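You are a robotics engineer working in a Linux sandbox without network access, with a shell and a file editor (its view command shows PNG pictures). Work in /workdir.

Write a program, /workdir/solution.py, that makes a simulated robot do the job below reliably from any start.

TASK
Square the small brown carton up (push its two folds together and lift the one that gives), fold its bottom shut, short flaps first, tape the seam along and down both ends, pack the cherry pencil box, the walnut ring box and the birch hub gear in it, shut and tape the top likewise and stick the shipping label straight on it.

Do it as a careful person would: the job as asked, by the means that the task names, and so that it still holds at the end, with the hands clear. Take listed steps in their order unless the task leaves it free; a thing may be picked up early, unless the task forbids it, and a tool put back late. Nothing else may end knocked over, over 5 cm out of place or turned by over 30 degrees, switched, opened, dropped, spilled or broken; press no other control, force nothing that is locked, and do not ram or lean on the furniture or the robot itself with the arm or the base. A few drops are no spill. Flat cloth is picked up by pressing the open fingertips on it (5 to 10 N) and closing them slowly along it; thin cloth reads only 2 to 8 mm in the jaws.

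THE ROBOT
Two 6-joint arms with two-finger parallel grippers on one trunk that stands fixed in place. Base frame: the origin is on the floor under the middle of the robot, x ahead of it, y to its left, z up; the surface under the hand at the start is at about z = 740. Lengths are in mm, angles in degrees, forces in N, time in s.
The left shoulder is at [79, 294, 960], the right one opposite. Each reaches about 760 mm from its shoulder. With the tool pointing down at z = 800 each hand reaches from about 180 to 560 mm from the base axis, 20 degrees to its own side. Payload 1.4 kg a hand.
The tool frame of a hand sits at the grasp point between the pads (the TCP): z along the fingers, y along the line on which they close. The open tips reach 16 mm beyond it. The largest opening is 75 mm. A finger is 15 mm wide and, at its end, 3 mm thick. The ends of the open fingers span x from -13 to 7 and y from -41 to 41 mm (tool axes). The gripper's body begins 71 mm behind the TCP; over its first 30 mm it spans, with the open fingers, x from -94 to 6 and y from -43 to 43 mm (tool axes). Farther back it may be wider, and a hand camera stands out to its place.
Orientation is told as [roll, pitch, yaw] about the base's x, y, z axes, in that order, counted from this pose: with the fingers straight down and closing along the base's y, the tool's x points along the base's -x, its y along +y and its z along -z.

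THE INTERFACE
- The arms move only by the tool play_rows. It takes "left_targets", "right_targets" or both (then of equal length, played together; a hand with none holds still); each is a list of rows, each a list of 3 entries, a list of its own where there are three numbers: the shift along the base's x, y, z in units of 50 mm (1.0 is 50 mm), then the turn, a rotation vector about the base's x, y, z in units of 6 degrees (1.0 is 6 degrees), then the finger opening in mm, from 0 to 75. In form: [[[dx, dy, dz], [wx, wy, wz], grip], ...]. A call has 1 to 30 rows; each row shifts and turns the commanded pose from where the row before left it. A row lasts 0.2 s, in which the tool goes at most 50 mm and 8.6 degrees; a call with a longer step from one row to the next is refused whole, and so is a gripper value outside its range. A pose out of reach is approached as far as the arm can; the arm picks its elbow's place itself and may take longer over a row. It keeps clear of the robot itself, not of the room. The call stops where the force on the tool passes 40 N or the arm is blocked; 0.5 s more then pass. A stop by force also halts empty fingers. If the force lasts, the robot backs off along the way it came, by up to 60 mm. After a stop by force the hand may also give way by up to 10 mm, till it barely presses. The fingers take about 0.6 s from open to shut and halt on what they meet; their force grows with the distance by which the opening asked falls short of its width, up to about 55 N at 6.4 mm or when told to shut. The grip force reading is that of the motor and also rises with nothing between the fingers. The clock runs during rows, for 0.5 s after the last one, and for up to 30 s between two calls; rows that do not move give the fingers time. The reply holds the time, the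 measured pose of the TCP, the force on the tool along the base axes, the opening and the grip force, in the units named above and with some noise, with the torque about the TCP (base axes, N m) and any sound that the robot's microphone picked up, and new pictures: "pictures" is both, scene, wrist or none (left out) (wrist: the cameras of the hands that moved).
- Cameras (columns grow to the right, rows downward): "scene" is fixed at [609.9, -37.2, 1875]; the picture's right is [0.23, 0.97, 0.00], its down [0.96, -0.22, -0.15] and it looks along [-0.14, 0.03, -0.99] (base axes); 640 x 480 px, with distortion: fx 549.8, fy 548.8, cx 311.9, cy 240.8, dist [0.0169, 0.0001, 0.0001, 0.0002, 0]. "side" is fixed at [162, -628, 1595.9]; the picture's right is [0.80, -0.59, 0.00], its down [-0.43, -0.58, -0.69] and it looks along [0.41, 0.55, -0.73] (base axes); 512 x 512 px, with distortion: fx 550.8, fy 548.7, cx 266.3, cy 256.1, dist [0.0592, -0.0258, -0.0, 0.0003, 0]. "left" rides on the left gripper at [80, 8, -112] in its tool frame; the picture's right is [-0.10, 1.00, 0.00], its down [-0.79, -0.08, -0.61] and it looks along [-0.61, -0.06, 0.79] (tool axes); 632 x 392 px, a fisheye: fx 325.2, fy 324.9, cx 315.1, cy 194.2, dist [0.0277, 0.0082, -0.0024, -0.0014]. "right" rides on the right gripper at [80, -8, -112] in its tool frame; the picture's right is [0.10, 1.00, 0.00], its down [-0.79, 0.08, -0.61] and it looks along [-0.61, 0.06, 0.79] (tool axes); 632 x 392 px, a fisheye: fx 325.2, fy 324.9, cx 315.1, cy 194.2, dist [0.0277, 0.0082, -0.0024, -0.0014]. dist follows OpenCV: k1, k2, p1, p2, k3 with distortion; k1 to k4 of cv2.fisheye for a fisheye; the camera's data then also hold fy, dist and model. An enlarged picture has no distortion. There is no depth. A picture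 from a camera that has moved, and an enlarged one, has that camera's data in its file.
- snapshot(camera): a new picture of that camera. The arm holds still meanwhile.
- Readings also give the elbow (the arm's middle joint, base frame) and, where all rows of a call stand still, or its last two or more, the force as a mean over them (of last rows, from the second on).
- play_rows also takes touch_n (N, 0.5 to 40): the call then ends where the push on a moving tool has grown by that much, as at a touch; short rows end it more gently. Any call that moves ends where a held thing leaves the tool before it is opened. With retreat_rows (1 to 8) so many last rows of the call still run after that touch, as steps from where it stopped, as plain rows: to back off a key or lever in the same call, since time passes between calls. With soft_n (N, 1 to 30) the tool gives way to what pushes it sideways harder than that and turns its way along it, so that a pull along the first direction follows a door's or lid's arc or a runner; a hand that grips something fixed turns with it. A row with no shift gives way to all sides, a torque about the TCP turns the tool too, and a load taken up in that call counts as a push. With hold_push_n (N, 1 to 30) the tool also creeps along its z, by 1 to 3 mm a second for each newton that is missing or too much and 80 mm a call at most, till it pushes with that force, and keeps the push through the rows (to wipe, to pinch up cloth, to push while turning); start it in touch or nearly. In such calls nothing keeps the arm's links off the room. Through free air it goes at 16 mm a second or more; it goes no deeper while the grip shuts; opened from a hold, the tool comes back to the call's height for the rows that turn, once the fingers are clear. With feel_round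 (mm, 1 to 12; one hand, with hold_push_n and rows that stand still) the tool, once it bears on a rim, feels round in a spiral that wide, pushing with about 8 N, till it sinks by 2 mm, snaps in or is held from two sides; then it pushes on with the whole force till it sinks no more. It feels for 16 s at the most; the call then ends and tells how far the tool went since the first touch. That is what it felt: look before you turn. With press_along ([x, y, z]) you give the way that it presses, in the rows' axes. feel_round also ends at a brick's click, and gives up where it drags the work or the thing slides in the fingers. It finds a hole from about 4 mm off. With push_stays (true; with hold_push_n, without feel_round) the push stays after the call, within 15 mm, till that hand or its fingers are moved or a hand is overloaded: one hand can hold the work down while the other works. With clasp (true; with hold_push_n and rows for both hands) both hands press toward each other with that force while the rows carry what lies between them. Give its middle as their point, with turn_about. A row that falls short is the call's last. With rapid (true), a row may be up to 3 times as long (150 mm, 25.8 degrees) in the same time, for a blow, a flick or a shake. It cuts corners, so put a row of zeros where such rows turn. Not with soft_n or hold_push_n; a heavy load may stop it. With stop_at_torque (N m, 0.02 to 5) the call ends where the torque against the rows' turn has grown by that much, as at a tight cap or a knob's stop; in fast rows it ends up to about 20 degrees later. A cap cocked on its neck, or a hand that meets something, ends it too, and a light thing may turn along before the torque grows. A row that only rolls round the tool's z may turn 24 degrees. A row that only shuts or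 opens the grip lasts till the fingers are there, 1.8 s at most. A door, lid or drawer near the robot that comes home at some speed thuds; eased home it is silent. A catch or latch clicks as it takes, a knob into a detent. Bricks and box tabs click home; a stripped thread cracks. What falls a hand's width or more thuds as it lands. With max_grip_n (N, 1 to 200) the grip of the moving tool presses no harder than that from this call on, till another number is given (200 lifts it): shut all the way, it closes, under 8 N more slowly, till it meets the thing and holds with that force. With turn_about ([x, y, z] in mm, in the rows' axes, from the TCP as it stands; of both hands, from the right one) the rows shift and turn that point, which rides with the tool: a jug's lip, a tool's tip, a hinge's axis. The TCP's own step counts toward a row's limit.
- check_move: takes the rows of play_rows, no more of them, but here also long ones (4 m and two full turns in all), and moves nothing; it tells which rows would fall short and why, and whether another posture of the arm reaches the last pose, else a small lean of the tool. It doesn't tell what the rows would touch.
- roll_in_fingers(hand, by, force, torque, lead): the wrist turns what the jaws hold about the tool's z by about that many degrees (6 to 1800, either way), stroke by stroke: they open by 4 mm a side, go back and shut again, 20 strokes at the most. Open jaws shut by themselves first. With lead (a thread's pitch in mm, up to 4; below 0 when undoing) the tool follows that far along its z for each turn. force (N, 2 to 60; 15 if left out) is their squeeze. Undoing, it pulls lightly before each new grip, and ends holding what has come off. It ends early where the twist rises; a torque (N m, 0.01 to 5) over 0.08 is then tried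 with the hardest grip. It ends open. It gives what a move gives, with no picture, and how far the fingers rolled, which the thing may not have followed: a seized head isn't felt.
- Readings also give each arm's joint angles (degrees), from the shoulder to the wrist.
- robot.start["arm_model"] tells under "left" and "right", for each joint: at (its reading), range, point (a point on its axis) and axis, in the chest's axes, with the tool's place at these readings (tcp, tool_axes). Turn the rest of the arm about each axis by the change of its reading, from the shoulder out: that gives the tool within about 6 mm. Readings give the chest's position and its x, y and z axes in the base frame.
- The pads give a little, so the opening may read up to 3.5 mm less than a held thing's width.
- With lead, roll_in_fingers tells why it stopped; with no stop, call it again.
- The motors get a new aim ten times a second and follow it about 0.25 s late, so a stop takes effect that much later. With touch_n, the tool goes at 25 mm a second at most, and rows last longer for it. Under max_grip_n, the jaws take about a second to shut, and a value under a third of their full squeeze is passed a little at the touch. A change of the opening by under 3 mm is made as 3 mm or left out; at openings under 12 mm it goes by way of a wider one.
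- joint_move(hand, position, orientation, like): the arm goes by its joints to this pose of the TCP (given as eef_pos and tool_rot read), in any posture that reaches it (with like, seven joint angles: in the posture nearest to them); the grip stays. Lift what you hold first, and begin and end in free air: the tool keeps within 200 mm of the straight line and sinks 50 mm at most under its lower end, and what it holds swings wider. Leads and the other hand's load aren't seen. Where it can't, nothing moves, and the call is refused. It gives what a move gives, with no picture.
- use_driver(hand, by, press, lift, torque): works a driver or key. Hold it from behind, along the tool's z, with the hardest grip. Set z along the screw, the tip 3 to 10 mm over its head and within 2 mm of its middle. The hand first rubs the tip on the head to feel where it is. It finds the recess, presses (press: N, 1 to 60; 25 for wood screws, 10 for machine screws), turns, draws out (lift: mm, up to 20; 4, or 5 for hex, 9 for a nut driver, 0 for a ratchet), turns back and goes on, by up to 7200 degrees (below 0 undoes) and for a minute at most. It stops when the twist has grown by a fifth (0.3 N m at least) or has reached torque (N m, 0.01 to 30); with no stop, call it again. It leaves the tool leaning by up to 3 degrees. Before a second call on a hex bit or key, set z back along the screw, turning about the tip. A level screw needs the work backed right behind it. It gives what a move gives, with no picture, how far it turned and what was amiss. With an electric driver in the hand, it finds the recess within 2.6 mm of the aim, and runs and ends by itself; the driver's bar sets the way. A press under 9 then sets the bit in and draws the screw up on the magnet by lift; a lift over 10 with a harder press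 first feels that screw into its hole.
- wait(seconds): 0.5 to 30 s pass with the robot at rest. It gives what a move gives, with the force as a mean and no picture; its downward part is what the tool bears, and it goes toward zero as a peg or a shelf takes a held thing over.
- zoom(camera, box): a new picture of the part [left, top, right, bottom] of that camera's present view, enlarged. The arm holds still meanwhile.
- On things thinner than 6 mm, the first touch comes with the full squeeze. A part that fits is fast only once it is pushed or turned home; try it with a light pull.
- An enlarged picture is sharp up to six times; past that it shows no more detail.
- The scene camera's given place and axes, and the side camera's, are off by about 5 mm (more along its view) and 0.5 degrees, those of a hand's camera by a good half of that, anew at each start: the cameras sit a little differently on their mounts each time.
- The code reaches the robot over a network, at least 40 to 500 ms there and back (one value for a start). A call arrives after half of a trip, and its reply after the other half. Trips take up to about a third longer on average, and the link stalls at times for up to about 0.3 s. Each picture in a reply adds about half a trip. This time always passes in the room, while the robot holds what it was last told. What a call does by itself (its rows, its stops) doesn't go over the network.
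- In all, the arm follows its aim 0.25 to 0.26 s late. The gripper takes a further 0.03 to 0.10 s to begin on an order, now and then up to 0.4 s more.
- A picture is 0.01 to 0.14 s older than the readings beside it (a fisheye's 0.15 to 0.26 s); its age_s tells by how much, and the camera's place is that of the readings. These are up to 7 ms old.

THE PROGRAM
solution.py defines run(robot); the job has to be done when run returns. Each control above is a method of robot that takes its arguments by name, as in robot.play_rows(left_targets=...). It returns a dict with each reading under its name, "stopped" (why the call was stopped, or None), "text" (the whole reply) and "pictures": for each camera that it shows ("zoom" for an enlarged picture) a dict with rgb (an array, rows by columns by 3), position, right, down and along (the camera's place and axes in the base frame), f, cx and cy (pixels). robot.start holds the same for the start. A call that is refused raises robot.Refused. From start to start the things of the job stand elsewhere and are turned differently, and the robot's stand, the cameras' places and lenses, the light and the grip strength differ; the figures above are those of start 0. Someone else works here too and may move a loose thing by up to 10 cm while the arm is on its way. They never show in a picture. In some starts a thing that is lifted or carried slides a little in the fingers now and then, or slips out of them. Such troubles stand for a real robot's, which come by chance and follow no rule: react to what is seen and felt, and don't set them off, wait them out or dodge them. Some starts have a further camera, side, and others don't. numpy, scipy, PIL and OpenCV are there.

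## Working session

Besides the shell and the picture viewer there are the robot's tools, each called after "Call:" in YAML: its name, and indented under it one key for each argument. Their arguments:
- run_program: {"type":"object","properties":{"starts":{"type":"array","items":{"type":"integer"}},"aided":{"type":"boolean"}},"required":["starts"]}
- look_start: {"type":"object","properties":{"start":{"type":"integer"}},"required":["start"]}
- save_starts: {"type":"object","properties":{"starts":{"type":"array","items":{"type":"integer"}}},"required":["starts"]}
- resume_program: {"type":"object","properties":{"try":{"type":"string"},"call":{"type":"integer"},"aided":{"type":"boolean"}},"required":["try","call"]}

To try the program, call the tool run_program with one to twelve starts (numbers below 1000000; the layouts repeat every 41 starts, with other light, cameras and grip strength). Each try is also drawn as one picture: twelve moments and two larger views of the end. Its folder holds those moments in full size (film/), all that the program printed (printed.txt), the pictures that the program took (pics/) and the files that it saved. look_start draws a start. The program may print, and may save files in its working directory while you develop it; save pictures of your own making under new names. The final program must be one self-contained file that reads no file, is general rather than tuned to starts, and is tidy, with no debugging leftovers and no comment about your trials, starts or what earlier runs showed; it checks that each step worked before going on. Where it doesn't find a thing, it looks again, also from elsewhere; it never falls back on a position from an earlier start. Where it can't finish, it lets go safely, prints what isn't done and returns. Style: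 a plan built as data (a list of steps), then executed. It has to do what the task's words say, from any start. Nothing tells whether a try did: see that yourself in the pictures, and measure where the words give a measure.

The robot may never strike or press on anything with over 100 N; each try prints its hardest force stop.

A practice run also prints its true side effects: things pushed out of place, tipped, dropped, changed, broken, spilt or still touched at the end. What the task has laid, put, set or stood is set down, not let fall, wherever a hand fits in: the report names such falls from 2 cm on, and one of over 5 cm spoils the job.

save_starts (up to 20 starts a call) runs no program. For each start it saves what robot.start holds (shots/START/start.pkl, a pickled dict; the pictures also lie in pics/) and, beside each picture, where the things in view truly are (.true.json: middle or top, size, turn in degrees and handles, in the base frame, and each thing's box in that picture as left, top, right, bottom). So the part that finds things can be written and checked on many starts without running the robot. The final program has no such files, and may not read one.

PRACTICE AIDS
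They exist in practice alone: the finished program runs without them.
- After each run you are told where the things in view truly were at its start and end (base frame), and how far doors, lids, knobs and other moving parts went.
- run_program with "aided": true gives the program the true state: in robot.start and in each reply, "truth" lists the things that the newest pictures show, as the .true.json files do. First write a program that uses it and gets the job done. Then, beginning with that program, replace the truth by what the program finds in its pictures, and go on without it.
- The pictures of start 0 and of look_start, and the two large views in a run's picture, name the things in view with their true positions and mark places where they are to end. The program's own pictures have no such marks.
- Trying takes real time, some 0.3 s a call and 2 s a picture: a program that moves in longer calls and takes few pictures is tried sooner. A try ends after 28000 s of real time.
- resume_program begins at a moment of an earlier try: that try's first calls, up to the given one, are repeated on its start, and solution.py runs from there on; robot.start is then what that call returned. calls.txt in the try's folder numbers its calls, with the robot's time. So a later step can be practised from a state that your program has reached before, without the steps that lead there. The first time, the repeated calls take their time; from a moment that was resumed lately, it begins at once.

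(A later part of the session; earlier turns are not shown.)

Call:
run_program:
  starts: [54,95,93,104,105,106,107,108,109,110]

```text
start 54: the program ran to its end; ended at 1716 s after 959 calls; force stops 0; side effects: none; picture: runs/111_start54/film.png
truly, at the start (base frame, mm): small brown carton middle [279.0, -177.0, 742.0], turned -73.0 degrees; cherry pencil box middle [512.0, 75.0, 757.0], turned -103.0 degrees; small brown carton inside top [236.0, -190.0, 818.0], turned -73.0 degrees; walnut ring box middle [302.0, 22.0, 760.0], turned -117.0 degrees; birch hub gear middle [572.0, -169.0, 754.0], turned -34.0 degrees; shipping label middle [51.0, -570.0, 815.0], turned -110.0 degrees; small brown carton left wall middle [269.0, -143.0, 748.0], turned to 2.0 degrees (shut 90.0, open 0.0); small brown carton left top flap middle [350.0, -118.0, 748.0], turned to 0.0 degrees (shut 90.0, open 0.0); small brown carton back bottom flap middle [238.0, -346.0, 751.0], turned to 0.0 degrees (shut 90.0, open 0.0); small brown carton left bottom flap middle [187.0, -168.0, 748.0], turned to 0.0 degrees (shut 90.0, open 0.0); small brown carton front top flap middle [364.0, -150.0, 742.0], turned to 0.0 degrees (shut 90.0, open 0.0); small brown carton back wall middle [323.0, -320.0, 751.0], turned to 178.0 degrees (shut 90.0, open 0.0); small brown carton right bottom flap middle [252.0, -378.0, 744.0], turned to -0.0 degrees (shut 90.0, open 0.0); small brown carton right wall middle [333.0, -354.0, 744.0], turned to 2.0 degrees (shut 90.0, open 0.0); small brown carton front bottom flap middle [194.0, -203.0, 742.0], turned to 0.0 degrees (shut 90.0, open 0.0); small brown carton back top flap middle [408.0, -294.0, 751.0], turned to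 0.0 degrees (shut 90.0, open 0.0)
truly, at the end (base frame, mm): small brown carton middle [465.0, -42.0, 792.0], turned -88.0 degrees; cherry pencil box middle [357.0, -68.0, 764.0], turned 93.0 degrees; walnut ring box middle [418.0, -55.0, 765.0], turned 179.0 degrees; birch hub gear middle [420.0, -116.0, 761.0], turned -89.0 degrees; shipping label middle [425.0, -45.0, 845.0], turned 1.0 degrees; small brown carton right top flap middle [391.0, -119.0, 839.0], turned to 89.9 degrees (shut 90.0, open 0.0); carton leaflet middle [551.0, -444.0, 873.0], turned -131.0 degrees; small brown carton right wall middle [392.0, -157.0, 792.0], turned to 89.6 degrees (shut 90.0, open 0.0); small brown carton back top flap middle [349.0, -47.0, 843.0], turned to 89.8 degrees (shut 90.0, open 0.0); small brown carton front top flap middle [426.0, -43.0, 843.0], turned to 90.2 degrees (shut 90.0, open 0.0); small brown carton left wall middle [383.0, 66.0, 792.0], turned to 89.6 degrees (shut 90.0, open 0.0); small brown carton left top flap middle [385.0, 28.0, 837.0], turned to 93.6 degrees (shut 90.0, open 0.0); small brown carton right bottom flap middle [391.0, -119.0, 745.0], turned to 89.7 degrees (shut 90.0, open 0.0); small brown carton back wall middle [311.0, -49.0, 792.0], turned to 90.4 degrees (shut 90.0, open 0.0); small brown carton back bottom flap middle [349.0, -47.0, 742.0], turned to 90.0 degrees (shut 90.0, open 0.0); label feeder middle [75.0, -579.0, 777.0], turned -110.0 degrees
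truly, parts that move: small brown carton left wall turns from 90 (shut) to 0 (open) degrees: 2 at the start, 2 to 135 on the way, 89.6 at the end; small brown carton left top flap turns from 90 (shut) to 0 (open) degrees: 0 at the start, -2.1 to 166.9 on the way, 93.6 at the end; small brown carton back bottom flap turns from 90 (shut) to 0 (open) degrees: 0 at the start, -20.7 to 90.4 on the way, 90 at the end; small brown carton left bottom flap turns from 90 (shut) to 0 (open) degrees: 0 at the start, -6.1 to 164.9 on the way, 89.7 at the end; small brown carton front top flap turns from 90 (shut) to 0 (open) degrees: 0 at the start, -0.5 to 90.3 on the way, 90.2 at the end; small brown carton back wall turns from 90 (shut) to 0 (open) degrees: 178 at the start, 45 to 178 on the way, 90.4 at the end; small brown carton right bottom flap turns from 90 (shut) to 0 (open) degrees: -0 at the start, -5.4 to 100 on the way, 89.7 at the end; small brown carton right wall turns from 90 (shut) to 0 (open) degrees: 2 at the start, 2 to 135 on the way, 89.6 at the end

start 95: the program ran to its end; ended at 1633 s after 1006 calls; force stops 1, the hardest at 40 N; side effects: none; picture: runs/111_start95/film.png
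truly, at the start (base frame, mm): small brown carton middle [279.0, -177.0, 742.0], turned -73.0 degrees; cherry pencil box middle [512.0, 75.0, 757.0], turned -103.0 degrees; small brown carton inside top [236.0, -190.0, 818.0], turned -73.0 degrees; walnut ring box middle [302.0, 22.0, 760.0], turned -117.0 degrees; birch hub gear middle [572.0, -170.0, 754.0], turned -34.0 degrees; shipping label middle [51.0, -570.0, 815.0], turned -110.0 degrees; small brown carton left wall middle [269.0, -143.0, 748.0], turned to 2.0 degrees (shut 90.0, open 0.0); small brown carton left top flap middle [350.0, -118.0, 748.0], turned to 0.0 degrees (shut 90.0, open 0.0); small brown carton left bottom flap middle [187.0, -168.0, 748.0], turned to 0.0 degrees (shut 90.0, open 0.0); small brown carton front top flap middle [364.0, -151.0, 742.0], turned to 0.0 degrees (shut 90.0, open 0.0); small brown carton front bottom flap middle [194.0, -203.0, 742.0], turned to 0.0 degrees (shut 90.0, open 0.0); small brown carton back bottom flap middle [238.0, -346.0, 751.0], turned to 0.0 degrees (shut 90.0, open 0.0); small brown carton back wall middle [323.0, -320.0, 751.0], turned to 178.0 degrees (shut 90.0, open 0.0); small brown carton right bottom flap middle [252.0, -378.0, 744.0], turned to -0.0 degrees (shut 90.0, open 0.0); small brown carton right wall middle [333.0, -354.0, 744.0], turned to 2.0 degrees (shut 90.0, open 0.0); small brown carton right top flap middle [414.0, -329.0, 744.0], turned to -0.0 degrees (shut 90.0, open 0.0)
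truly, at the end (base frame, mm): small brown carton middle [462.0, -43.0, 793.0], turned -88.0 degrees; cherry pencil box middle [356.0, -74.0, 764.0], turned 92.0 degrees; small brown carton inside top [385.0, -46.0, 748.0], turned -88.0 degrees; walnut ring box middle [425.0, -51.0, 765.0], turned 174.0 degrees; birch hub gear middle [415.0, -112.0, 761.0], turned -57.0 degrees; shipping label middle [422.0, -44.0, 845.0], turned 2.0 degrees; small brown carton right top flap middle [388.0, -121.0, 839.0], turned to 89.9 degrees (shut 90.0, open 0.0); carton leaflet middle [549.0, -441.0, 873.0], turned -133.0 degrees; small brown carton right wall middle [390.0, -159.0, 792.0], turned to 88.6 degrees (shut 90.0, open 0.0); small brown carton back top flap middle [347.0, -51.0, 843.0], turned to 89.9 degrees (shut 90.0, open 0.0); small brown carton front top flap middle [424.0, -44.0, 843.0], turned to 90.2 degrees (shut 90.0, open 0.0); small brown carton left wall middle [380.0, 64.0, 792.0], turned to 88.6 degrees (shut 90.0, open 0.0); small brown carton left top flap middle [383.0, 26.0, 838.0], turned to 91.9 degrees (shut 90.0, open 0.0); small brown carton right bottom flap middle [388.0, -121.0, 745.0], turned to 89.7 degrees (shut 90.0, open 0.0); small brown carton back wall middle [309.0, -53.0, 792.0], turned to 91.4 degrees (shut 90.0, open 0.0); small brown carton back bottom flap middle [347.0, -51.0, 742.0], turned to 90.0 degrees (shut 90.0, open 0.0)
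truly, parts that move: small brown carton left wall turns from 90 (shut) to 0 (open) degrees: 2 at the start, 2 to 135 on the way, 88.6 at the end; small brown carton left top flap turns from 90 (shut) to 0 (open) degrees: 0 at the start, -2.7 to 166.9 on the way, 91.9 at the end; small brown carton left bottom flap turns from 90 (shut) to 0 (open) degrees: 0 at the start, -6.1 to 166.9 on the way, 89.7 at the end; small brown carton front top flap turns from 90 (shut) to 0 (open) degrees: 0 at the start, -0.5 to 90.3 on the way, 90.2 at the end; small brown carton front bottom flap turns from 90 (shut) to 0 (open) degrees: 0 at the start, -4.2 to 90.4 on the way, 89.9 at the end; small brown carton back bottom flap turns from 90 (shut) to 0 (open) degrees: 0 at the start, -22.3 to 90.3 on the way, 90 at the end; small brown carton back wall turns from 90 (shut) to 0 (open) degrees: 178 at the start, 45 to 178 on the way, 91.4 at the end; small brown carton right bottom flap turns from 90 (shut) to 0 (open) degrees: -0 at the start, -5.3 to 101.4 on the way, 89.7 at the end

start 93: the program ran to its end; ended at 1301 s after 764 calls; force stops 0; side effects: none; picture: runs/111_start93/film.png
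truly, at the start (base frame, mm): cherry pencil box middle [286.0, 83.0, 757.0], turned -100.0 degrees; small brown carton inside top [421.0, -57.0, 818.0], turned -113.0 degrees; walnut ring box middle [389.0, 145.0, 760.0], turned 145.0 degrees; birch hub gear middle [575.0, 244.0, 754.0], turned 2.0 degrees; shipping label middle [646.0, -440.0, 815.0], turned -103.0 degrees; small brown carton back bottom flap middle [322.0, -177.0, 751.0], turned to 0.0 degrees (shut 90.0, open 0.0); small brown carton right bottom flap middle [311.0, -211.0, 744.0], turned to -0.0 degrees (shut 90.0, open 0.0); small brown carton left bottom flap middle [398.0, -8.0, 748.0], turned to 0.0 degrees (shut 90.0, open 0.0); small brown carton front bottom flap middle [380.0, -39.0, 742.0], turned to 0.0 degrees (shut 90.0, open 0.0); small brown carton back wall middle [403.0, -212.0, 751.0], turned to 178.0 degrees (shut 90.0, open 0.0); small brown carton right wall middle [390.0, -244.0, 744.0], turned to 2.0 degrees (shut 90.0, open 0.0); small brown carton left wall middle [476.0, -42.0, 748.0], turned to 2.0 degrees (shut 90.0, open 0.0); small brown carton back top flap middle [485.0, -247.0, 751.0], turned to 0.0 degrees (shut 90.0, open 0.0); small brown carton right top flap middle [468.0, -278.0, 744.0], turned to -0.0 degrees (shut 90.0, open 0.0); small brown carton front top flap middle [544.0, -109.0, 742.0], turned to 0.0 degrees (shut 90.0, open 0.0); small brown carton left top flap middle [554.0, -75.0, 748.0], turned to 0.0 degrees (shut 90.0, open 0.0)
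truly, at the end (base frame, mm): small brown carton middle [486.0, 4.0, 792.0], turned -39.0 degrees; cherry pencil box middle [439.0, -98.0, 764.0], turned -39.0 degrees; small brown carton inside top [438.0, -56.0, 748.0], turned -39.0 degrees; walnut ring box middle [464.0, -39.0, 765.0], turned 44.0 degrees; birch hub gear middle [509.0, -76.0, 761.0], turned -40.0 degrees; shipping label middle [461.0, -27.0, 845.0], turned 51.0 degrees; small brown carton back top flap middle [415.0, -87.0, 843.0], turned to 89.9 degrees (shut 90.0, open 0.0); small brown carton back wall middle [391.0, -117.0, 792.0], turned to 91.1 degrees (shut 90.0, open 0.0); small brown carton right top flap middle [495.0, -104.0, 839.0], turned to 90.0 degrees (shut 90.0, open 0.0); red tape gun middle [424.0, -576.0, 769.0], turned 22.0 degrees; small brown carton right wall middle [525.0, -128.0, 792.0], turned to 88.9 degrees (shut 90.0, open 0.0); small brown carton left top flap middle [382.0, -9.0, 837.0], turned to 93.2 degrees (shut 90.0, open 0.0); small brown carton front top flap middle [462.0, -26.0, 843.0], turned to 90.3 degrees (shut 90.0, open 0.0); small brown carton back bottom flap middle [415.0, -87.0, 742.0], turned to 90.0 degrees (shut 90.0, open 0.0); small brown carton left wall middle [352.0, 14.0, 792.0], turned to 88.9 degrees (shut 90.0, open 0.0); small brown carton right bottom flap middle [495.0, -104.0, 745.0], turned to 89.7 degrees (shut 90.0, open 0.0)
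truly, parts that move: small brown carton back bottom flap turns from 90 (shut) to 0 (open) degrees: 0 at the start, -25.1 to 90.4 on the way, 90 at the end; small brown carton right bottom flap turns from 90 (shut) to 0 (open) degrees: -0 at the start, -5.4 to 102.5 on the way, 89.7 at the end; small brown carton left bottom flap turns from 90 (shut) to 0 (open) degrees: 0 at the start, -6.3 to 166.2 on the way, 89.7 at the end; small brown carton front bottom flap turns from 90 (shut) to 0 (open) degrees: 0 at the start, -3.6 to 90.4 on the way, 90 at the end; small brown carton back wall turns from 90 (shut) to 0 (open) degrees: 178 at the start, 45 to 178 on the way, 91.1 at the end; small brown carton right wall turns from 90 (shut) to 0 (open) degrees: 2 at the start, 2 to 135 on the way, 88.9 at the end; small brown carton left wall turns from 90 (shut) to 0 (open) degrees: 2 at the start, 2 to 135 on the way, 88.9 at the end; small brown carton back top flap turns from 90 (shut) to 0 (open) degrees: 0 at the start, -1.3 to 90.4 on the way, 89.9 at the end

start 104: the program ran to its end; ended at 1438 s after 725 calls; force stops 0; side effects: none; picture: runs/111_start104/film.png
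truly, at the start (base frame, mm): small brown carton middle [445.0, 52.0, 742.0], turned -90.0 degrees; cherry pencil box middle [417.0, 385.0, 757.0], turned -13.0 degrees; small brown carton inside top [400.0, 52.0, 818.0], turned -90.0 degrees; walnut ring box middle [461.0, 268.0, 760.0], turned 17.0 degrees; birch hub gear middle [591.0, 228.0, 754.0], turned -50.0 degrees; shipping label middle [590.0, -333.0, 815.0], turned -90.0 degrees; small brown carton back bottom flap middle [356.0, -98.0, 751.0], turned to 0.0 degrees (shut 90.0, open 0.0); small brown carton front bottom flap middle [356.0, 52.0, 742.0], turned to 0.0 degrees (shut 90.0, open 0.0); small brown carton right bottom flap middle [360.0, -133.0, 744.0], turned to -0.0 degrees (shut 90.0, open 0.0); small brown carton left bottom flap middle [360.0, 87.0, 748.0], turned to 0.0 degrees (shut 90.0, open 0.0); small brown carton back wall middle [445.0, -98.0, 751.0], turned to 178.0 degrees (shut 90.0, open 0.0); small brown carton left wall middle [445.0, 87.0, 748.0], turned to 2.0 degrees (shut 90.0, open 0.0); small brown carton right wall middle [445.0, -133.0, 744.0], turned to 2.0 degrees (shut 90.0, open 0.0); small brown carton left top flap middle [530.0, 87.0, 748.0], turned to 0.0 degrees (shut 90.0, open 0.0); small brown carton back top flap middle [534.0, -98.0, 751.0], turned to 0.0 degrees (shut 90.0, open 0.0); small brown carton right top flap middle [530.0, -133.0, 744.0], turned to -0.0 degrees (shut 90.0, open 0.0)
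truly, at the end (base frame, mm): small brown carton middle [488.0, 5.0, 792.0], turned -42.0 degrees; cherry pencil box middle [442.0, -95.0, 764.0], turned -42.0 degrees; small brown carton inside top [437.0, -52.0, 748.0], turned -42.0 degrees; walnut ring box middle [469.0, -40.0, 765.0], turned -43.0 degrees; birch hub gear middle [514.0, -76.0, 761.0], turned -103.0 degrees; shipping label middle [470.0, -31.0, 845.0], turned -132.0 degrees; red tape gun middle [448.0, -456.0, 769.0], turned 12.0 degrees; small brown carton back top flap middle [416.0, -84.0, 843.0], turned to 89.8 degrees (shut 90.0, open 0.0); small brown carton back wall middle [390.0, -113.0, 792.0], turned to 92.2 degrees (shut 90.0, open 0.0); small brown carton right top flap middle [493.0, -104.0, 839.0], turned to 90.0 degrees (shut 90.0, open 0.0); small brown carton right wall middle [523.0, -128.0, 792.0], turned to 87.8 degrees (shut 90.0, open 0.0); label feeder middle [616.0, -333.0, 777.0], turned -90.0 degrees; small brown carton front top flap middle [463.0, -23.0, 843.0], turned to 90.3 degrees (shut 90.0, open 0.0); small brown carton left top flap middle [385.0, -3.0, 836.0], turned to 94.7 degrees (shut 90.0, open 0.0); small brown carton left wall middle [356.0, 21.0, 792.0], turned to 87.8 degrees (shut 90.0, open 0.0); small brown carton back bottom flap middle [416.0, -84.0, 742.0], turned to 90.0 degrees (shut 90.0, open 0.0)
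truly, parts that move: small brown carton back bottom flap turns from 90 (shut) to 0 (open) degrees: 0 at the start, -23 to 90.3 on the way, 90 at the end; small brown carton front bottom flap turns from 90 (shut) to 0 (open) degrees: 0 at the start, -3.6 to 90.4 on the way, 90 at the end; small brown carton right bottom flap turns from 90 (shut) to 0 (open) degrees: -0 at the start, -5.5 to 103.6 on the way, 89.7 at the end; small brown carton left bottom flap turns from 90 (shut) to 0 (open) degrees: 0 at the start, -5.8 to 166.6 on the way, 89.7 at the end; small brown carton back wall turns from 90 (shut) to 0 (open) degrees: 178 at the start, 45 to 178 on the way, 92.2 at the end; small brown carton left wall turns from 90 (shut) to 0 (open) degrees: 2 at the start, 2 to 135 on the way, 87.8 at the end; small brown carton right wall turns from 90 (shut) to 0 (open) degrees: 2 at the start, 2 to 135 on the way, 87.8 at the end; small brown carton left top flap turns from 90 (shut) to 0 (open) degrees: 0 at the start, -1.4 to 167.5 on the way, 94.7 at the end

start 105: the program ran to its end; ended at 1777 s after 939 calls; force stops 0; side effects: none; picture: runs/111_start105/film.png
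truly, at the start (base frame, mm): cherry pencil box middle [373.0, 361.0, 757.0], turned 44.0 degrees; small brown carton inside top [317.0, -26.0, 818.0], turned -119.0 degrees; walnut ring box middle [372.0, 152.0, 760.0], turned -24.0 degrees; birch hub gear middle [502.0, 126.0, 754.0], turned 84.0 degrees; shipping label middle [522.0, -313.0, 815.0], turned -74.0 degrees; small brown carton left bottom flap middle [299.0, 24.0, 748.0], turned to 0.0 degrees (shut 90.0, open 0.0); small brown carton back wall middle [285.0, -179.0, 751.0], turned to 178.0 degrees (shut 90.0, open 0.0); small brown carton front bottom flap middle [278.0, -5.0, 742.0], turned to 0.0 degrees (shut 90.0, open 0.0); small brown carton left wall middle [373.0, -17.0, 748.0], turned to 2.0 degrees (shut 90.0, open 0.0); small brown carton back bottom flap middle [207.0, -137.0, 751.0], turned to 0.0 degrees (shut 90.0, open 0.0); small brown carton back top flap middle [363.0, -222.0, 751.0], turned to 0.0 degrees (shut 90.0, open 0.0); small brown carton right wall middle [268.0, -210.0, 744.0], turned to 2.0 degrees (shut 90.0, open 0.0); small brown carton front top flap middle [434.0, -90.0, 742.0], turned to 0.0 degrees (shut 90.0, open 0.0); small brown carton right top flap middle [343.0, -251.0, 744.0], turned to -0.0 degrees (shut 90.0, open 0.0); small brown carton left top flap middle [448.0, -57.0, 748.0], turned to 0.0 degrees (shut 90.0, open 0.0); label feeder middle [547.0, -306.0, 777.0], turned -74.0 degrees
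truly, at the end (base frame, mm): small brown carton middle [450.0, -1.0, 792.0], turned -40.0 degrees; cherry pencil box middle [402.0, -97.0, 764.0], turned -42.0 degrees; small brown carton inside top [400.0, -60.0, 748.0], turned -40.0 degrees; walnut ring box middle [422.0, -42.0, 763.0], turned 48.0 degrees; shipping label middle [373.0, -86.0, 845.0], turned 50.0 degrees; red tape gun middle [425.0, -461.0, 769.0], turned 16.0 degrees; small brown carton back top flap middle [380.0, -93.0, 843.0], turned to 90.2 degrees (shut 90.0, open 0.0); small brown carton right top flap middle [458.0, -111.0, 839.0], turned to 89.9 degrees (shut 90.0, open 0.0); small brown carton back wall middle [355.0, -122.0, 792.0], turned to 92.3 degrees (shut 90.0, open 0.0); label feeder middle [547.0, -306.0, 777.0], turned -74.0 degrees; small brown carton right wall middle [488.0, -134.0, 792.0], turned to 87.7 degrees (shut 90.0, open 0.0); small brown carton front top flap middle [425.0, -30.0, 843.0], turned to 90.2 degrees (shut 90.0, open 0.0); small brown carton left top flap middle [347.0, -13.0, 836.0], turned to 94.0 degrees (shut 90.0, open 0.0); small brown carton back bottom flap middle [380.0, -93.0, 742.0], turned to 90.0 degrees (shut 90.0, open 0.0); small brown carton left wall middle [317.0, 11.0, 792.0], turned to 87.7 degrees (shut 90.0, open 0.0)
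truly, parts that move: small brown carton left bottom flap turns from 90 (shut) to 0 (open) degrees: 0 at the start, -5.8 to 165.7 on the way, 89.7 at the end; small brown carton back wall turns from 90 (shut) to 0 (open) degrees: 178 at the start, 45 to 178 on the way, 92.3 at the end; small brown carton front bottom flap turns from 90 (shut) to 0 (open) degrees: 0 at the start, -4.5 to 90.4 on the way, 90 at the end; small brown carton left wall turns from 90 (shut) to 0 (open) degrees: 2 at the start, 2 to 135 on the way, 87.7 at the end; small brown carton back bottom flap turns from 90 (shut) to 0 (open) degrees: 0 at the start, -24.3 to 90.3 on the way, 90 at the end; small brown carton back top flap turns from 90 (shut) to 0 (open) degrees: 0 at the start, -2.7 to 90.4 on the way, 90.2 at the end; small brown carton right wall turns from 90 (shut) to 0 (open) degrees: 2 at the start, 2 to 135 on the way, 87.7 at the end; small brown carton front top flap turns from 90 (shut) to 0 (open) degrees: 0 at the start, -0.5 to 90.3 on the way, 90.2 at the end

start 106: the program ran to its end; ended at 1326 s after 734 calls; force stops 0; side effects: none; picture: runs/111_start106/film.png
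truly, at the start (base frame, mm): small brown carton middle [379.0, 68.0, 742.0], turned -104.0 degrees; cherry pencil box middle [303.0, 347.0, 757.0], turned 4.0 degrees; small brown carton inside top [336.0, 79.0, 818.0], turned -104.0 degrees; walnut ring box middle [493.0, 299.0, 760.0], turned 91.0 degrees; birch hub gear middle [586.0, 112.0, 754.0], turned 115.0 degrees; shipping label middle [609.0, -320.0, 815.0], turned -79.0 degrees; small brown carton back bottom flap middle [255.0, -55.0, 751.0], turned to 0.0 degrees (shut 90.0, open 0.0); small brown carton right bottom flap middle [250.0, -90.0, 744.0], turned to -0.0 degrees (shut 90.0, open 0.0); small brown carton back wall middle [341.0, -77.0, 751.0], turned to 178.0 degrees (shut 90.0, open 0.0); small brown carton right wall middle [333.0, -111.0, 744.0], turned to 2.0 degrees (shut 90.0, open 0.0); small brown carton front bottom flap middle [293.0, 90.0, 742.0], turned to 0.0 degrees (shut 90.0, open 0.0); small brown carton left bottom flap middle [305.0, 123.0, 748.0], turned to 0.0 degrees (shut 90.0, open 0.0); small brown carton back top flap middle [427.0, -99.0, 751.0], turned to 0.0 degrees (shut 90.0, open 0.0); small brown carton left wall middle [387.0, 102.0, 748.0], turned to 2.0 degrees (shut 90.0, open 0.0); small brown carton right top flap middle [415.0, -132.0, 744.0], turned to -0.0 degrees (shut 90.0, open 0.0); small brown carton front top flap middle [465.0, 46.0, 742.0], turned to 0.0 degrees (shut 90.0, open 0.0)
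truly, at the end (base frame, mm): small brown carton middle [485.0, 7.0, 792.0], turned -41.0 degrees; cherry pencil box middle [439.0, -92.0, 764.0], turned -40.0 degrees; small brown carton inside top [434.0, -51.0, 748.0], turned -41.0 degrees; walnut ring box middle [463.0, -37.0, 765.0], turned 43.0 degrees; birch hub gear middle [511.0, -74.0, 761.0], turned 80.0 degrees; shipping label middle [464.0, -31.0, 845.0], turned -132.0 degrees; red tape gun middle [386.0, -457.0, 769.0], turned 32.0 degrees; small brown carton back top flap middle [412.0, -83.0, 843.0], turned to 89.9 degrees (shut 90.0, open 0.0); small brown carton back wall middle [386.0, -112.0, 792.0], turned to 91.7 degrees (shut 90.0, open 0.0); small brown carton right top flap middle [490.0, -102.0, 839.0], turned to 90.0 degrees (shut 90.0, open 0.0); small brown carton right wall middle [520.0, -126.0, 792.0], turned to 88.3 degrees (shut 90.0, open 0.0); small brown carton front top flap middle [459.0, -22.0, 843.0], turned to 90.3 degrees (shut 90.0, open 0.0); small brown carton left top flap middle [381.0, -3.0, 837.0], turned to 93.9 degrees (shut 90.0, open 0.0); label feeder middle [635.0, -315.0, 777.0], turned -79.0 degrees; small brown carton back bottom flap middle [412.0, -83.0, 742.0], turned to 90.0 degrees (shut 90.0, open 0.0); small brown carton left wall middle [351.0, 21.0, 792.0], turned to 88.3 degrees (shut 90.0, open 0.0)
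truly, parts that move: small brown carton back bottom flap turns from 90 (shut) to 0 (open) degrees: 0 at the start, -21 to 90.4 on the way, 90 at the end; small brown carton right bottom flap turns from 90 (shut) to 0 (open) degrees: -0 at the start, -5.4 to 103.7 on the way, 89.7 at the end; small brown carton back wall turns from 90 (shut) to 0 (open) degrees: 178 at the start, 45 to 178 on the way, 91.7 at the end; small brown carton right wall turns from 90 (shut) to 0 (open) degrees: 2 at the start, 2 to 135 on the way, 88.3 at the end; small brown carton front bottom flap turns from 90 (shut) to 0 (open) degrees: 0 at the start, -4.4 to 90.4 on the way, 90 at the end; small brown carton left bottom flap turns from 90 (shut) to 0 (open) degrees: 0 at the start, -6 to 166.4 on the way, 89.7 at the end; small brown carton back top flap turns from 90 (shut) to 0 (open) degrees: 0 at the start, -1.8 to 90.4 on the way, 89.9 at the end; small brown carton left wall turns from 90 (shut) to 0 (open) degrees: 2 at the start, 2 to 135 on the way, 88.3 at the end

start 107: the program ran to its end; ended at 1455 s after 741 calls; force stops 0; side effects: none; picture: runs/111_start107/film.png
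truly, at the start (base frame, mm): small brown carton middle [313.0, 95.0, 742.0], turned -79.0 degrees; cherry pencil box middle [456.0, 344.0, 757.0], turned 60.0 degrees; small brown carton inside top [269.0, 86.0, 818.0], turned -79.0 degrees; walnut ring box middle [281.0, 306.0, 760.0], turned 39.0 degrees; birch hub gear middle [214.0, 440.0, 754.0], turned -163.0 degrees; shipping label middle [578.0, -269.0, 815.0], turned -116.0 degrees; small brown carton back bottom flap middle [254.0, -70.0, 751.0], turned to 0.0 degrees (shut 90.0, open 0.0); small brown carton back wall middle [341.0, -53.0, 751.0], turned to 178.0 degrees (shut 90.0, open 0.0); small brown carton front bottom flap middle [226.0, 77.0, 742.0], turned to 0.0 degrees (shut 90.0, open 0.0); small brown carton left bottom flap middle [223.0, 113.0, 748.0], turned to 0.0 degrees (shut 90.0, open 0.0); small brown carton left wall middle [306.0, 129.0, 748.0], turned to 2.0 degrees (shut 90.0, open 0.0); small brown carton right bottom flap middle [265.0, -103.0, 744.0], turned to -0.0 degrees (shut 90.0, open 0.0); small brown carton right wall middle [348.0, -87.0, 744.0], turned to 2.0 degrees (shut 90.0, open 0.0); small brown carton back top flap middle [429.0, -36.0, 751.0], turned to 0.0 degrees (shut 90.0, open 0.0); small brown carton front top flap middle [400.0, 112.0, 742.0], turned to 0.0 degrees (shut 90.0, open 0.0); small brown carton left top flap middle [389.0, 145.0, 748.0], turned to 0.0 degrees (shut 90.0, open 0.0)
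truly, at the end (base frame, mm): small brown carton middle [473.0, 8.0, 792.0], turned -39.0 degrees; cherry pencil box middle [428.0, -96.0, 764.0], turned -40.0 degrees; small brown carton inside top [425.0, -52.0, 748.0], turned -39.0 degrees; walnut ring box middle [455.0, -35.0, 765.0], turned 42.0 degrees; birch hub gear middle [502.0, -77.0, 761.0], turned 108.0 degrees; shipping label middle [457.0, -31.0, 845.0], turned -129.0 degrees; red tape gun middle [345.0, -329.0, 769.0], turned 7.0 degrees; small brown carton back top flap middle [401.0, -83.0, 843.0], turned to 89.9 degrees (shut 90.0, open 0.0); small brown carton back wall middle [378.0, -112.0, 792.0], turned to 90.2 degrees (shut 90.0, open 0.0); small brown carton right top flap middle [483.0, -98.0, 839.0], turned to 90.0 degrees (shut 90.0, open 0.0); small brown carton right wall middle [513.0, -122.0, 792.0], turned to 89.8 degrees (shut 90.0, open 0.0); label feeder middle [601.0, -280.0, 777.0], turned -116.0 degrees; small brown carton left top flap middle [368.0, -6.0, 836.0], turned to 94.6 degrees (shut 90.0, open 0.0); small brown carton front top flap middle [450.0, -22.0, 843.0], turned to 90.3 degrees (shut 90.0, open 0.0); small brown carton back bottom flap middle [401.0, -83.0, 742.0], turned to 90.0 degrees (shut 90.0, open 0.0); small brown carton right bottom flap middle [483.0, -98.0, 745.0], turned to 89.7 degrees (shut 90.0, open 0.0)
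truly, parts that move: small brown carton back bottom flap turns from 90 (shut) to 0 (open) degrees: 0 at the start, -24.4 to 90.3 on the way, 90 at the end; small brown carton back wall turns from 90 (shut) to 0 (open) degrees: 178 at the start, 45 to 178 on the way, 90.2 at the end; small brown carton front bottom flap turns from 90 (shut) to 0 (open) degrees: 0 at the start, 0 to 90.4 on the way, 90 at the end; small brown carton left bottom flap turns from 90 (shut) to 0 (open) degrees: 0 at the start, -6.1 to 167.9 on the way, 89.7 at the end; small brown carton left wall turns from 90 (shut) to 0 (open) degrees: 2 at the start, 2 to 135 on the way, 89.8 at the end; small brown carton right bottom flap turns from 90 (shut) to 0 (open) degrees: -0 at the start, -5.9 to 100.3 on the way, 89.7 at the end; small brown carton right wall turns from 90 (shut) to 0 (open) degrees: 2 at the start, 2 to 135 on the way, 89.8 at the end; small brown carton back top flap turns from 90 (shut) to 0 (open) degrees: 0 at the start, -1.3 to 90.4 on the way, 89.9 at the end

start 108: the program ran to its end; ended at 1406 s after 829 calls; force stops 0; side effects: none; picture: runs/111_start108/film.png
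truly, at the start (base frame, mm): small brown carton middle [395.0, -80.0, 742.0], turned -6.0 degrees; cherry pencil box middle [448.0, 329.0, 757.0], turned -32.0 degrees; small brown carton inside top [390.0, -124.0, 818.0], turned -6.0 degrees; walnut ring box middle [300.0, 139.0, 760.0], turned -155.0 degrees; birch hub gear middle [468.0, 211.0, 754.0], turned 135.0 degrees; shipping label middle [471.0, -317.0, 815.0], turned -99.0 degrees; small brown carton left top flap middle [369.0, 8.0, 748.0], turned to 0.0 degrees (shut 90.0, open 0.0); small brown carton front top flap middle [404.0, 8.0, 742.0], turned to 0.0 degrees (shut 90.0, open 0.0); small brown carton left bottom flap middle [351.0, -161.0, 748.0], turned to 0.0 degrees (shut 90.0, open 0.0); small brown carton left wall middle [360.0, -76.0, 748.0], turned to 2.0 degrees (shut 90.0, open 0.0); small brown carton front bottom flap middle [386.0, -168.0, 742.0], turned to 0.0 degrees (shut 90.0, open 0.0); small brown carton back top flap middle [553.0, -7.0, 751.0], turned to 0.0 degrees (shut 90.0, open 0.0); label feeder middle [497.0, -321.0, 777.0], turned -99.0 degrees; small brown carton back bottom flap middle [535.0, -184.0, 751.0], turned to 0.0 degrees (shut 90.0, open 0.0); small brown carton back wall middle [544.0, -95.0, 751.0], turned to 178.0 degrees (shut 90.0, open 0.0)
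truly, at the end (base frame, mm): small brown carton middle [481.0, 3.0, 792.0], turned -41.0 degrees; cherry pencil box middle [434.0, -96.0, 764.0], turned -38.0 degrees; small brown carton inside top [430.0, -55.0, 748.0], turned -41.0 degrees; walnut ring box middle [454.0, -37.0, 763.0], turned 48.0 degrees; birch hub gear middle [506.0, -76.0, 761.0], turned 47.0 degrees; shipping label middle [414.0, -91.0, 845.0], turned -132.0 degrees; label feeder middle [497.0, -321.0, 777.0], turned -99.0 degrees; small brown carton back top flap middle [409.0, -88.0, 843.0], turned to 90.1 degrees (shut 90.0, open 0.0); small brown carton back wall middle [384.0, -116.0, 792.0], turned to 92.2 degrees (shut 90.0, open 0.0); small brown carton right top flap middle [487.0, -106.0, 839.0], turned to 89.9 degrees (shut 90.0, open 0.0); red tape gun middle [496.0, -522.0, 769.0], turned 33.0 degrees; small brown carton right wall middle [517.0, -131.0, 792.0], turned to 87.8 degrees (shut 90.0, open 0.0); small brown carton left top flap middle [378.0, -7.0, 837.0], turned to 93.0 degrees (shut 90.0, open 0.0); small brown carton front top flap middle [456.0, -26.0, 843.0], turned to 90.2 degrees (shut 90.0, open 0.0); small brown carton left wall middle [348.0, 17.0, 792.0], turned to 87.8 degrees (shut 90.0, open 0.0); small brown carton back bottom flap middle [409.0, -88.0, 742.0], turned to 90.0 degrees (shut 90.0, open 0.0)
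truly, parts that move: small brown carton left top flap turns from 90 (shut) to 0 (open) degrees: 0 at the start, -1.4 to 167.3 on the way, 93 at the end; small brown carton front top flap turns from 90 (shut) to 0 (open) degrees: 0 at the start, -1 to 90.4 on the way, 90.2 at the end; small brown carton left bottom flap turns from 90 (shut) to 0 (open) degrees: 0 at the start, -5.9 to 165.3 on the way, 89.7 at the end; small brown carton left wall turns from 90 (shut) to 0 (open) degrees: 2 at the start, 2 to 135 on the way, 87.8 at the end; small brown carton front bottom flap turns from 90 (shut) to 0 (open) degrees: 0 at the start, -5 to 90.3 on the way, 90 at the end; small brown carton back top flap turns from 90 (shut) to 0 (open) degrees: 0 at the start, -2.6 to 90.3 on the way, 90.1 at the end; small brown carton back bottom flap turns from 90 (shut) to 0 (open) degrees: 0 at the start, -22.1 to 90.4 on the way, 90 at the end; small brown carton back wall turns from 90 (shut) to 0 (open) degrees: 178 at the start, 45 to 178 on the way, 92.2 at the end

start 109: the program ran to its end; ended at 877 s after 515 calls; force stops 0; side effects: none; picture: runs/111_start109/film.png
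truly, at the start (base frame, mm): small brown carton middle [408.0, 9.0, 742.0], turned -79.0 degrees; cherry pencil box middle [432.0, 290.0, 757.0], turned 179.0 degrees; small brown carton inside top [364.0, 0.0, 818.0], turned -79.0 degrees; walnut ring box middle [595.0, 243.0, 760.0], turned -118.0 degrees; birch hub gear middle [608.0, -50.0, 754.0], turned -132.0 degrees; shipping label middle [711.0, -433.0, 815.0], turned -117.0 degrees; small brown carton back bottom flap middle [349.0, -155.0, 751.0], turned to 0.0 degrees (shut 90.0, open 0.0); small brown carton left bottom flap middle [318.0, 27.0, 748.0], turned to 0.0 degrees (shut 90.0, open 0.0); small brown carton right bottom flap middle [359.0, -189.0, 744.0], turned to -0.0 degrees (shut 90.0, open 0.0); small brown carton left wall middle [401.0, 43.0, 748.0], turned to 2.0 degrees (shut 90.0, open 0.0); small brown carton back wall middle [436.0, -139.0, 751.0], turned to 178.0 degrees (shut 90.0, open 0.0); small brown carton front bottom flap middle [321.0, -8.0, 742.0], turned to 0.0 degrees (shut 90.0, open 0.0); small brown carton right wall middle [443.0, -173.0, 744.0], turned to 2.0 degrees (shut 90.0, open 0.0); small brown carton left top flap middle [485.0, 59.0, 748.0], turned to 0.0 degrees (shut 90.0, open 0.0); small brown carton front top flap middle [495.0, 25.0, 742.0], turned to 0.0 degrees (shut 90.0, open 0.0); small brown carton back top flap middle [523.0, -122.0, 751.0], turned to 0.0 degrees (shut 90.0, open 0.0)
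truly, at the end (base frame, mm): small brown carton middle [384.0, -113.0, 866.0], turned -40.0 degrees; cherry pencil box middle [432.0, 290.0, 757.0], turned 179.0 degrees; small brown carton inside top [434.0, -54.0, 911.0], turned -40.0 degrees; walnut ring box middle [422.0, 400.0, 760.0], turned -89.0 degrees; birch hub gear middle [521.0, 379.0, 754.0], turned 30.0 degrees; shipping label middle [711.0, -433.0, 815.0], turned -117.0 degrees; small brown carton front bottom flap middle [404.0, -89.0, 940.0], turned to 53.3 degrees (shut 90.0, open 0.0); small brown carton right bottom flap middle [491.0, -102.0, 915.0], turned to 87.2 degrees (shut 90.0, open 0.0); small brown carton right wall middle [520.0, -127.0, 866.0], turned to 89.8 degrees (shut 90.0, open 0.0); small brown carton back bottom flap middle [465.0, -19.0, 941.0], turned to 52.0 degrees (shut 90.0, open 0.0); small brown carton left bottom flap middle [378.0, -7.0, 912.0], turned to 92.5 degrees (shut 90.0, open 0.0); small brown carton front top flap middle [385.0, -112.0, 778.0], turned to 1.2 degrees (shut 90.0, open 0.0); small brown carton left wall middle [349.0, 18.0, 866.0], turned to 89.8 degrees (shut 90.0, open 0.0); red tape gun middle [571.0, -331.0, 769.0], turned 51.0 degrees; small brown carton right top flap middle [519.0, -126.0, 782.0], turned to 0.7 degrees (shut 90.0, open 0.0); small brown carton back wall middle [484.0, 4.0, 866.0], turned to 90.2 degrees (shut 90.0, open 0.0)
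truly, parts that move: small brown carton back bottom flap turns from 90 (shut) to 0 (open) degrees: 0 at the start, -21 to 90.3 on the way, 52 at the end; small brown carton left bottom flap turns from 90 (shut) to 0 (open) degrees: 0 at the start, -5.9 to 166.8 on the way, 92.5 at the end; small brown carton right bottom flap turns from 90 (shut) to 0 (open) degrees: -0 at the start, -5.4 to 101.8 on the way, 87.2 at the end; small brown carton left wall turns from 90 (shut) to 0 (open) degrees: 2 at the start, 2 to 135 on the way, 89.8 at the end; small brown carton back wall turns from 90 (shut) to 0 (open) degrees: 178 at the start, 45 to 178 on the way, 90.2 at the end; small brown carton front bottom flap turns from 90 (shut) to 0 (open) degrees: 0 at the start, -3.4 to 90.4 on the way, 53.3 at the end; small brown carton right wall turns from 90 (shut) to 0 (open) degrees: 2 at the start, 2 to 135 on the way, 89.8 at the end; small brown carton left top flap turns from 90 (shut) to 0 (open) degrees: 0 at the start, -1.4 to 0 on the way, -0.9 at the end

start 110: the program ran to its end; ended at 1338 s after 809 calls; force stops 0; side effects: none; picture: runs/111_start110/film.png
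truly, at the start (base frame, mm): small brown carton middle [294.0, -154.0, 742.0], turned -62.0 degrees; cherry pencil box middle [430.0, 220.0, 757.0], turned 91.0 degrees; small brown carton inside top [254.0, -175.0, 818.0], turned -62.0 degrees; walnut ring box middle [231.0, 130.0, 760.0], turned 75.0 degrees; birch hub gear middle [470.0, -28.0, 754.0], turned -102.0 degrees; shipping label middle [539.0, -474.0, 815.0], turned -83.0 degrees; small brown carton back bottom flap middle [285.0, -328.0, 751.0], turned to 0.0 degrees (shut 90.0, open 0.0); small brown carton back wall middle [364.0, -286.0, 751.0], turned to 178.0 degrees (shut 90.0, open 0.0); small brown carton back top flap middle [442.0, -244.0, 751.0], turned to 0.0 degrees (shut 90.0, open 0.0); red tape gun middle [337.0, -515.0, 769.0], turned 3.0 degrees; small brown carton left top flap middle [352.0, -83.0, 748.0], turned to 0.0 degrees (shut 90.0, open 0.0); small brown carton left wall middle [277.0, -123.0, 748.0], turned to 2.0 degrees (shut 90.0, open 0.0); small brown carton front bottom flap middle [215.0, -195.0, 742.0], turned to 0.0 degrees (shut 90.0, open 0.0); small brown carton front top flap middle [372.0, -112.0, 742.0], turned to 0.0 degrees (shut 90.0, open 0.0); small brown carton left bottom flap middle [202.0, -163.0, 748.0], turned to 0.0 degrees (shut 90.0, open 0.0); label feeder middle [565.0, -470.0, 777.0], turned -83.0 degrees
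truly, at the end (base frame, mm): small brown carton middle [472.0, -1.0, 792.0], turned -38.0 degrees; cherry pencil box middle [428.0, -105.0, 764.0], turned 142.0 degrees; small brown carton inside top [424.0, -61.0, 748.0], turned -38.0 degrees; walnut ring box middle [457.0, -47.0, 766.0], turned 134.0 degrees; shipping label middle [442.0, -36.0, 845.0], turned 52.0 degrees; red tape gun middle [334.0, -519.0, 769.0], turned 3.0 degrees; small brown carton back top flap middle [405.0, -95.0, 843.0], turned to 90.0 degrees (shut 90.0, open 0.0); small brown carton back wall middle [381.0, -125.0, 792.0], turned to 92.5 degrees (shut 90.0, open 0.0); small brown carton right top flap middle [483.0, -110.0, 839.0], turned to 89.9 degrees (shut 90.0, open 0.0); small brown carton right wall middle [514.0, -132.0, 792.0], turned to 87.5 degrees (shut 90.0, open 0.0); small brown carton left top flap middle [370.0, -16.0, 838.0], turned to 92.5 degrees (shut 90.0, open 0.0); label feeder middle [565.0, -470.0, 777.0], turned -83.0 degrees; small brown carton front top flap middle [448.0, -31.0, 843.0], turned to 90.2 degrees (shut 90.0, open 0.0); small brown carton back bottom flap middle [405.0, -95.0, 742.0], turned to 90.0 degrees (shut 90.0, open 0.0); small brown carton left wall middle [339.0, 7.0, 792.0], turned to 87.5 degrees (shut 90.0, open 0.0)
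truly, parts that move: small brown carton back bottom flap turns from 90 (shut) to 0 (open) degrees: 0 at the start, -25.8 to 90.3 on the way, 90 at the end; small brown carton back wall turns from 90 (shut) to 0 (open) degrees: 178 at the start, 45 to 178 on the way, 92.5 at the end; small brown carton back top flap turns from 90 (shut) to 0 (open) degrees: 0 at the start, -2.9 to 90.4 on the way, 90 at the end; small brown carton left top flap turns from 90 (shut) to 0 (open) degrees: 0 at the start, -1.4 to 165.9 on the way, 92.5 at the end; small brown carton left wall turns from 90 (shut) to 0 (open) degrees: 2 at the start, 2 to 135 on the way, 87.5 at the end; small brown carton front bottom flap turns from 90 (shut) to 0 (open) degrees: 0 at the start, -3.8 to 90.3 on the way, 90 at the end; small brown carton front top flap turns from 90 (shut) to 0 (open) degrees: 0 at the start, -0.3 to 90.3 on the way, 90.2 at the end; small brown carton left bottom flap turns from 90 (shut) to 0 (open) degrees: 0 at the start, -5.7 to 163.3 on the way, 89.7 at the end
```

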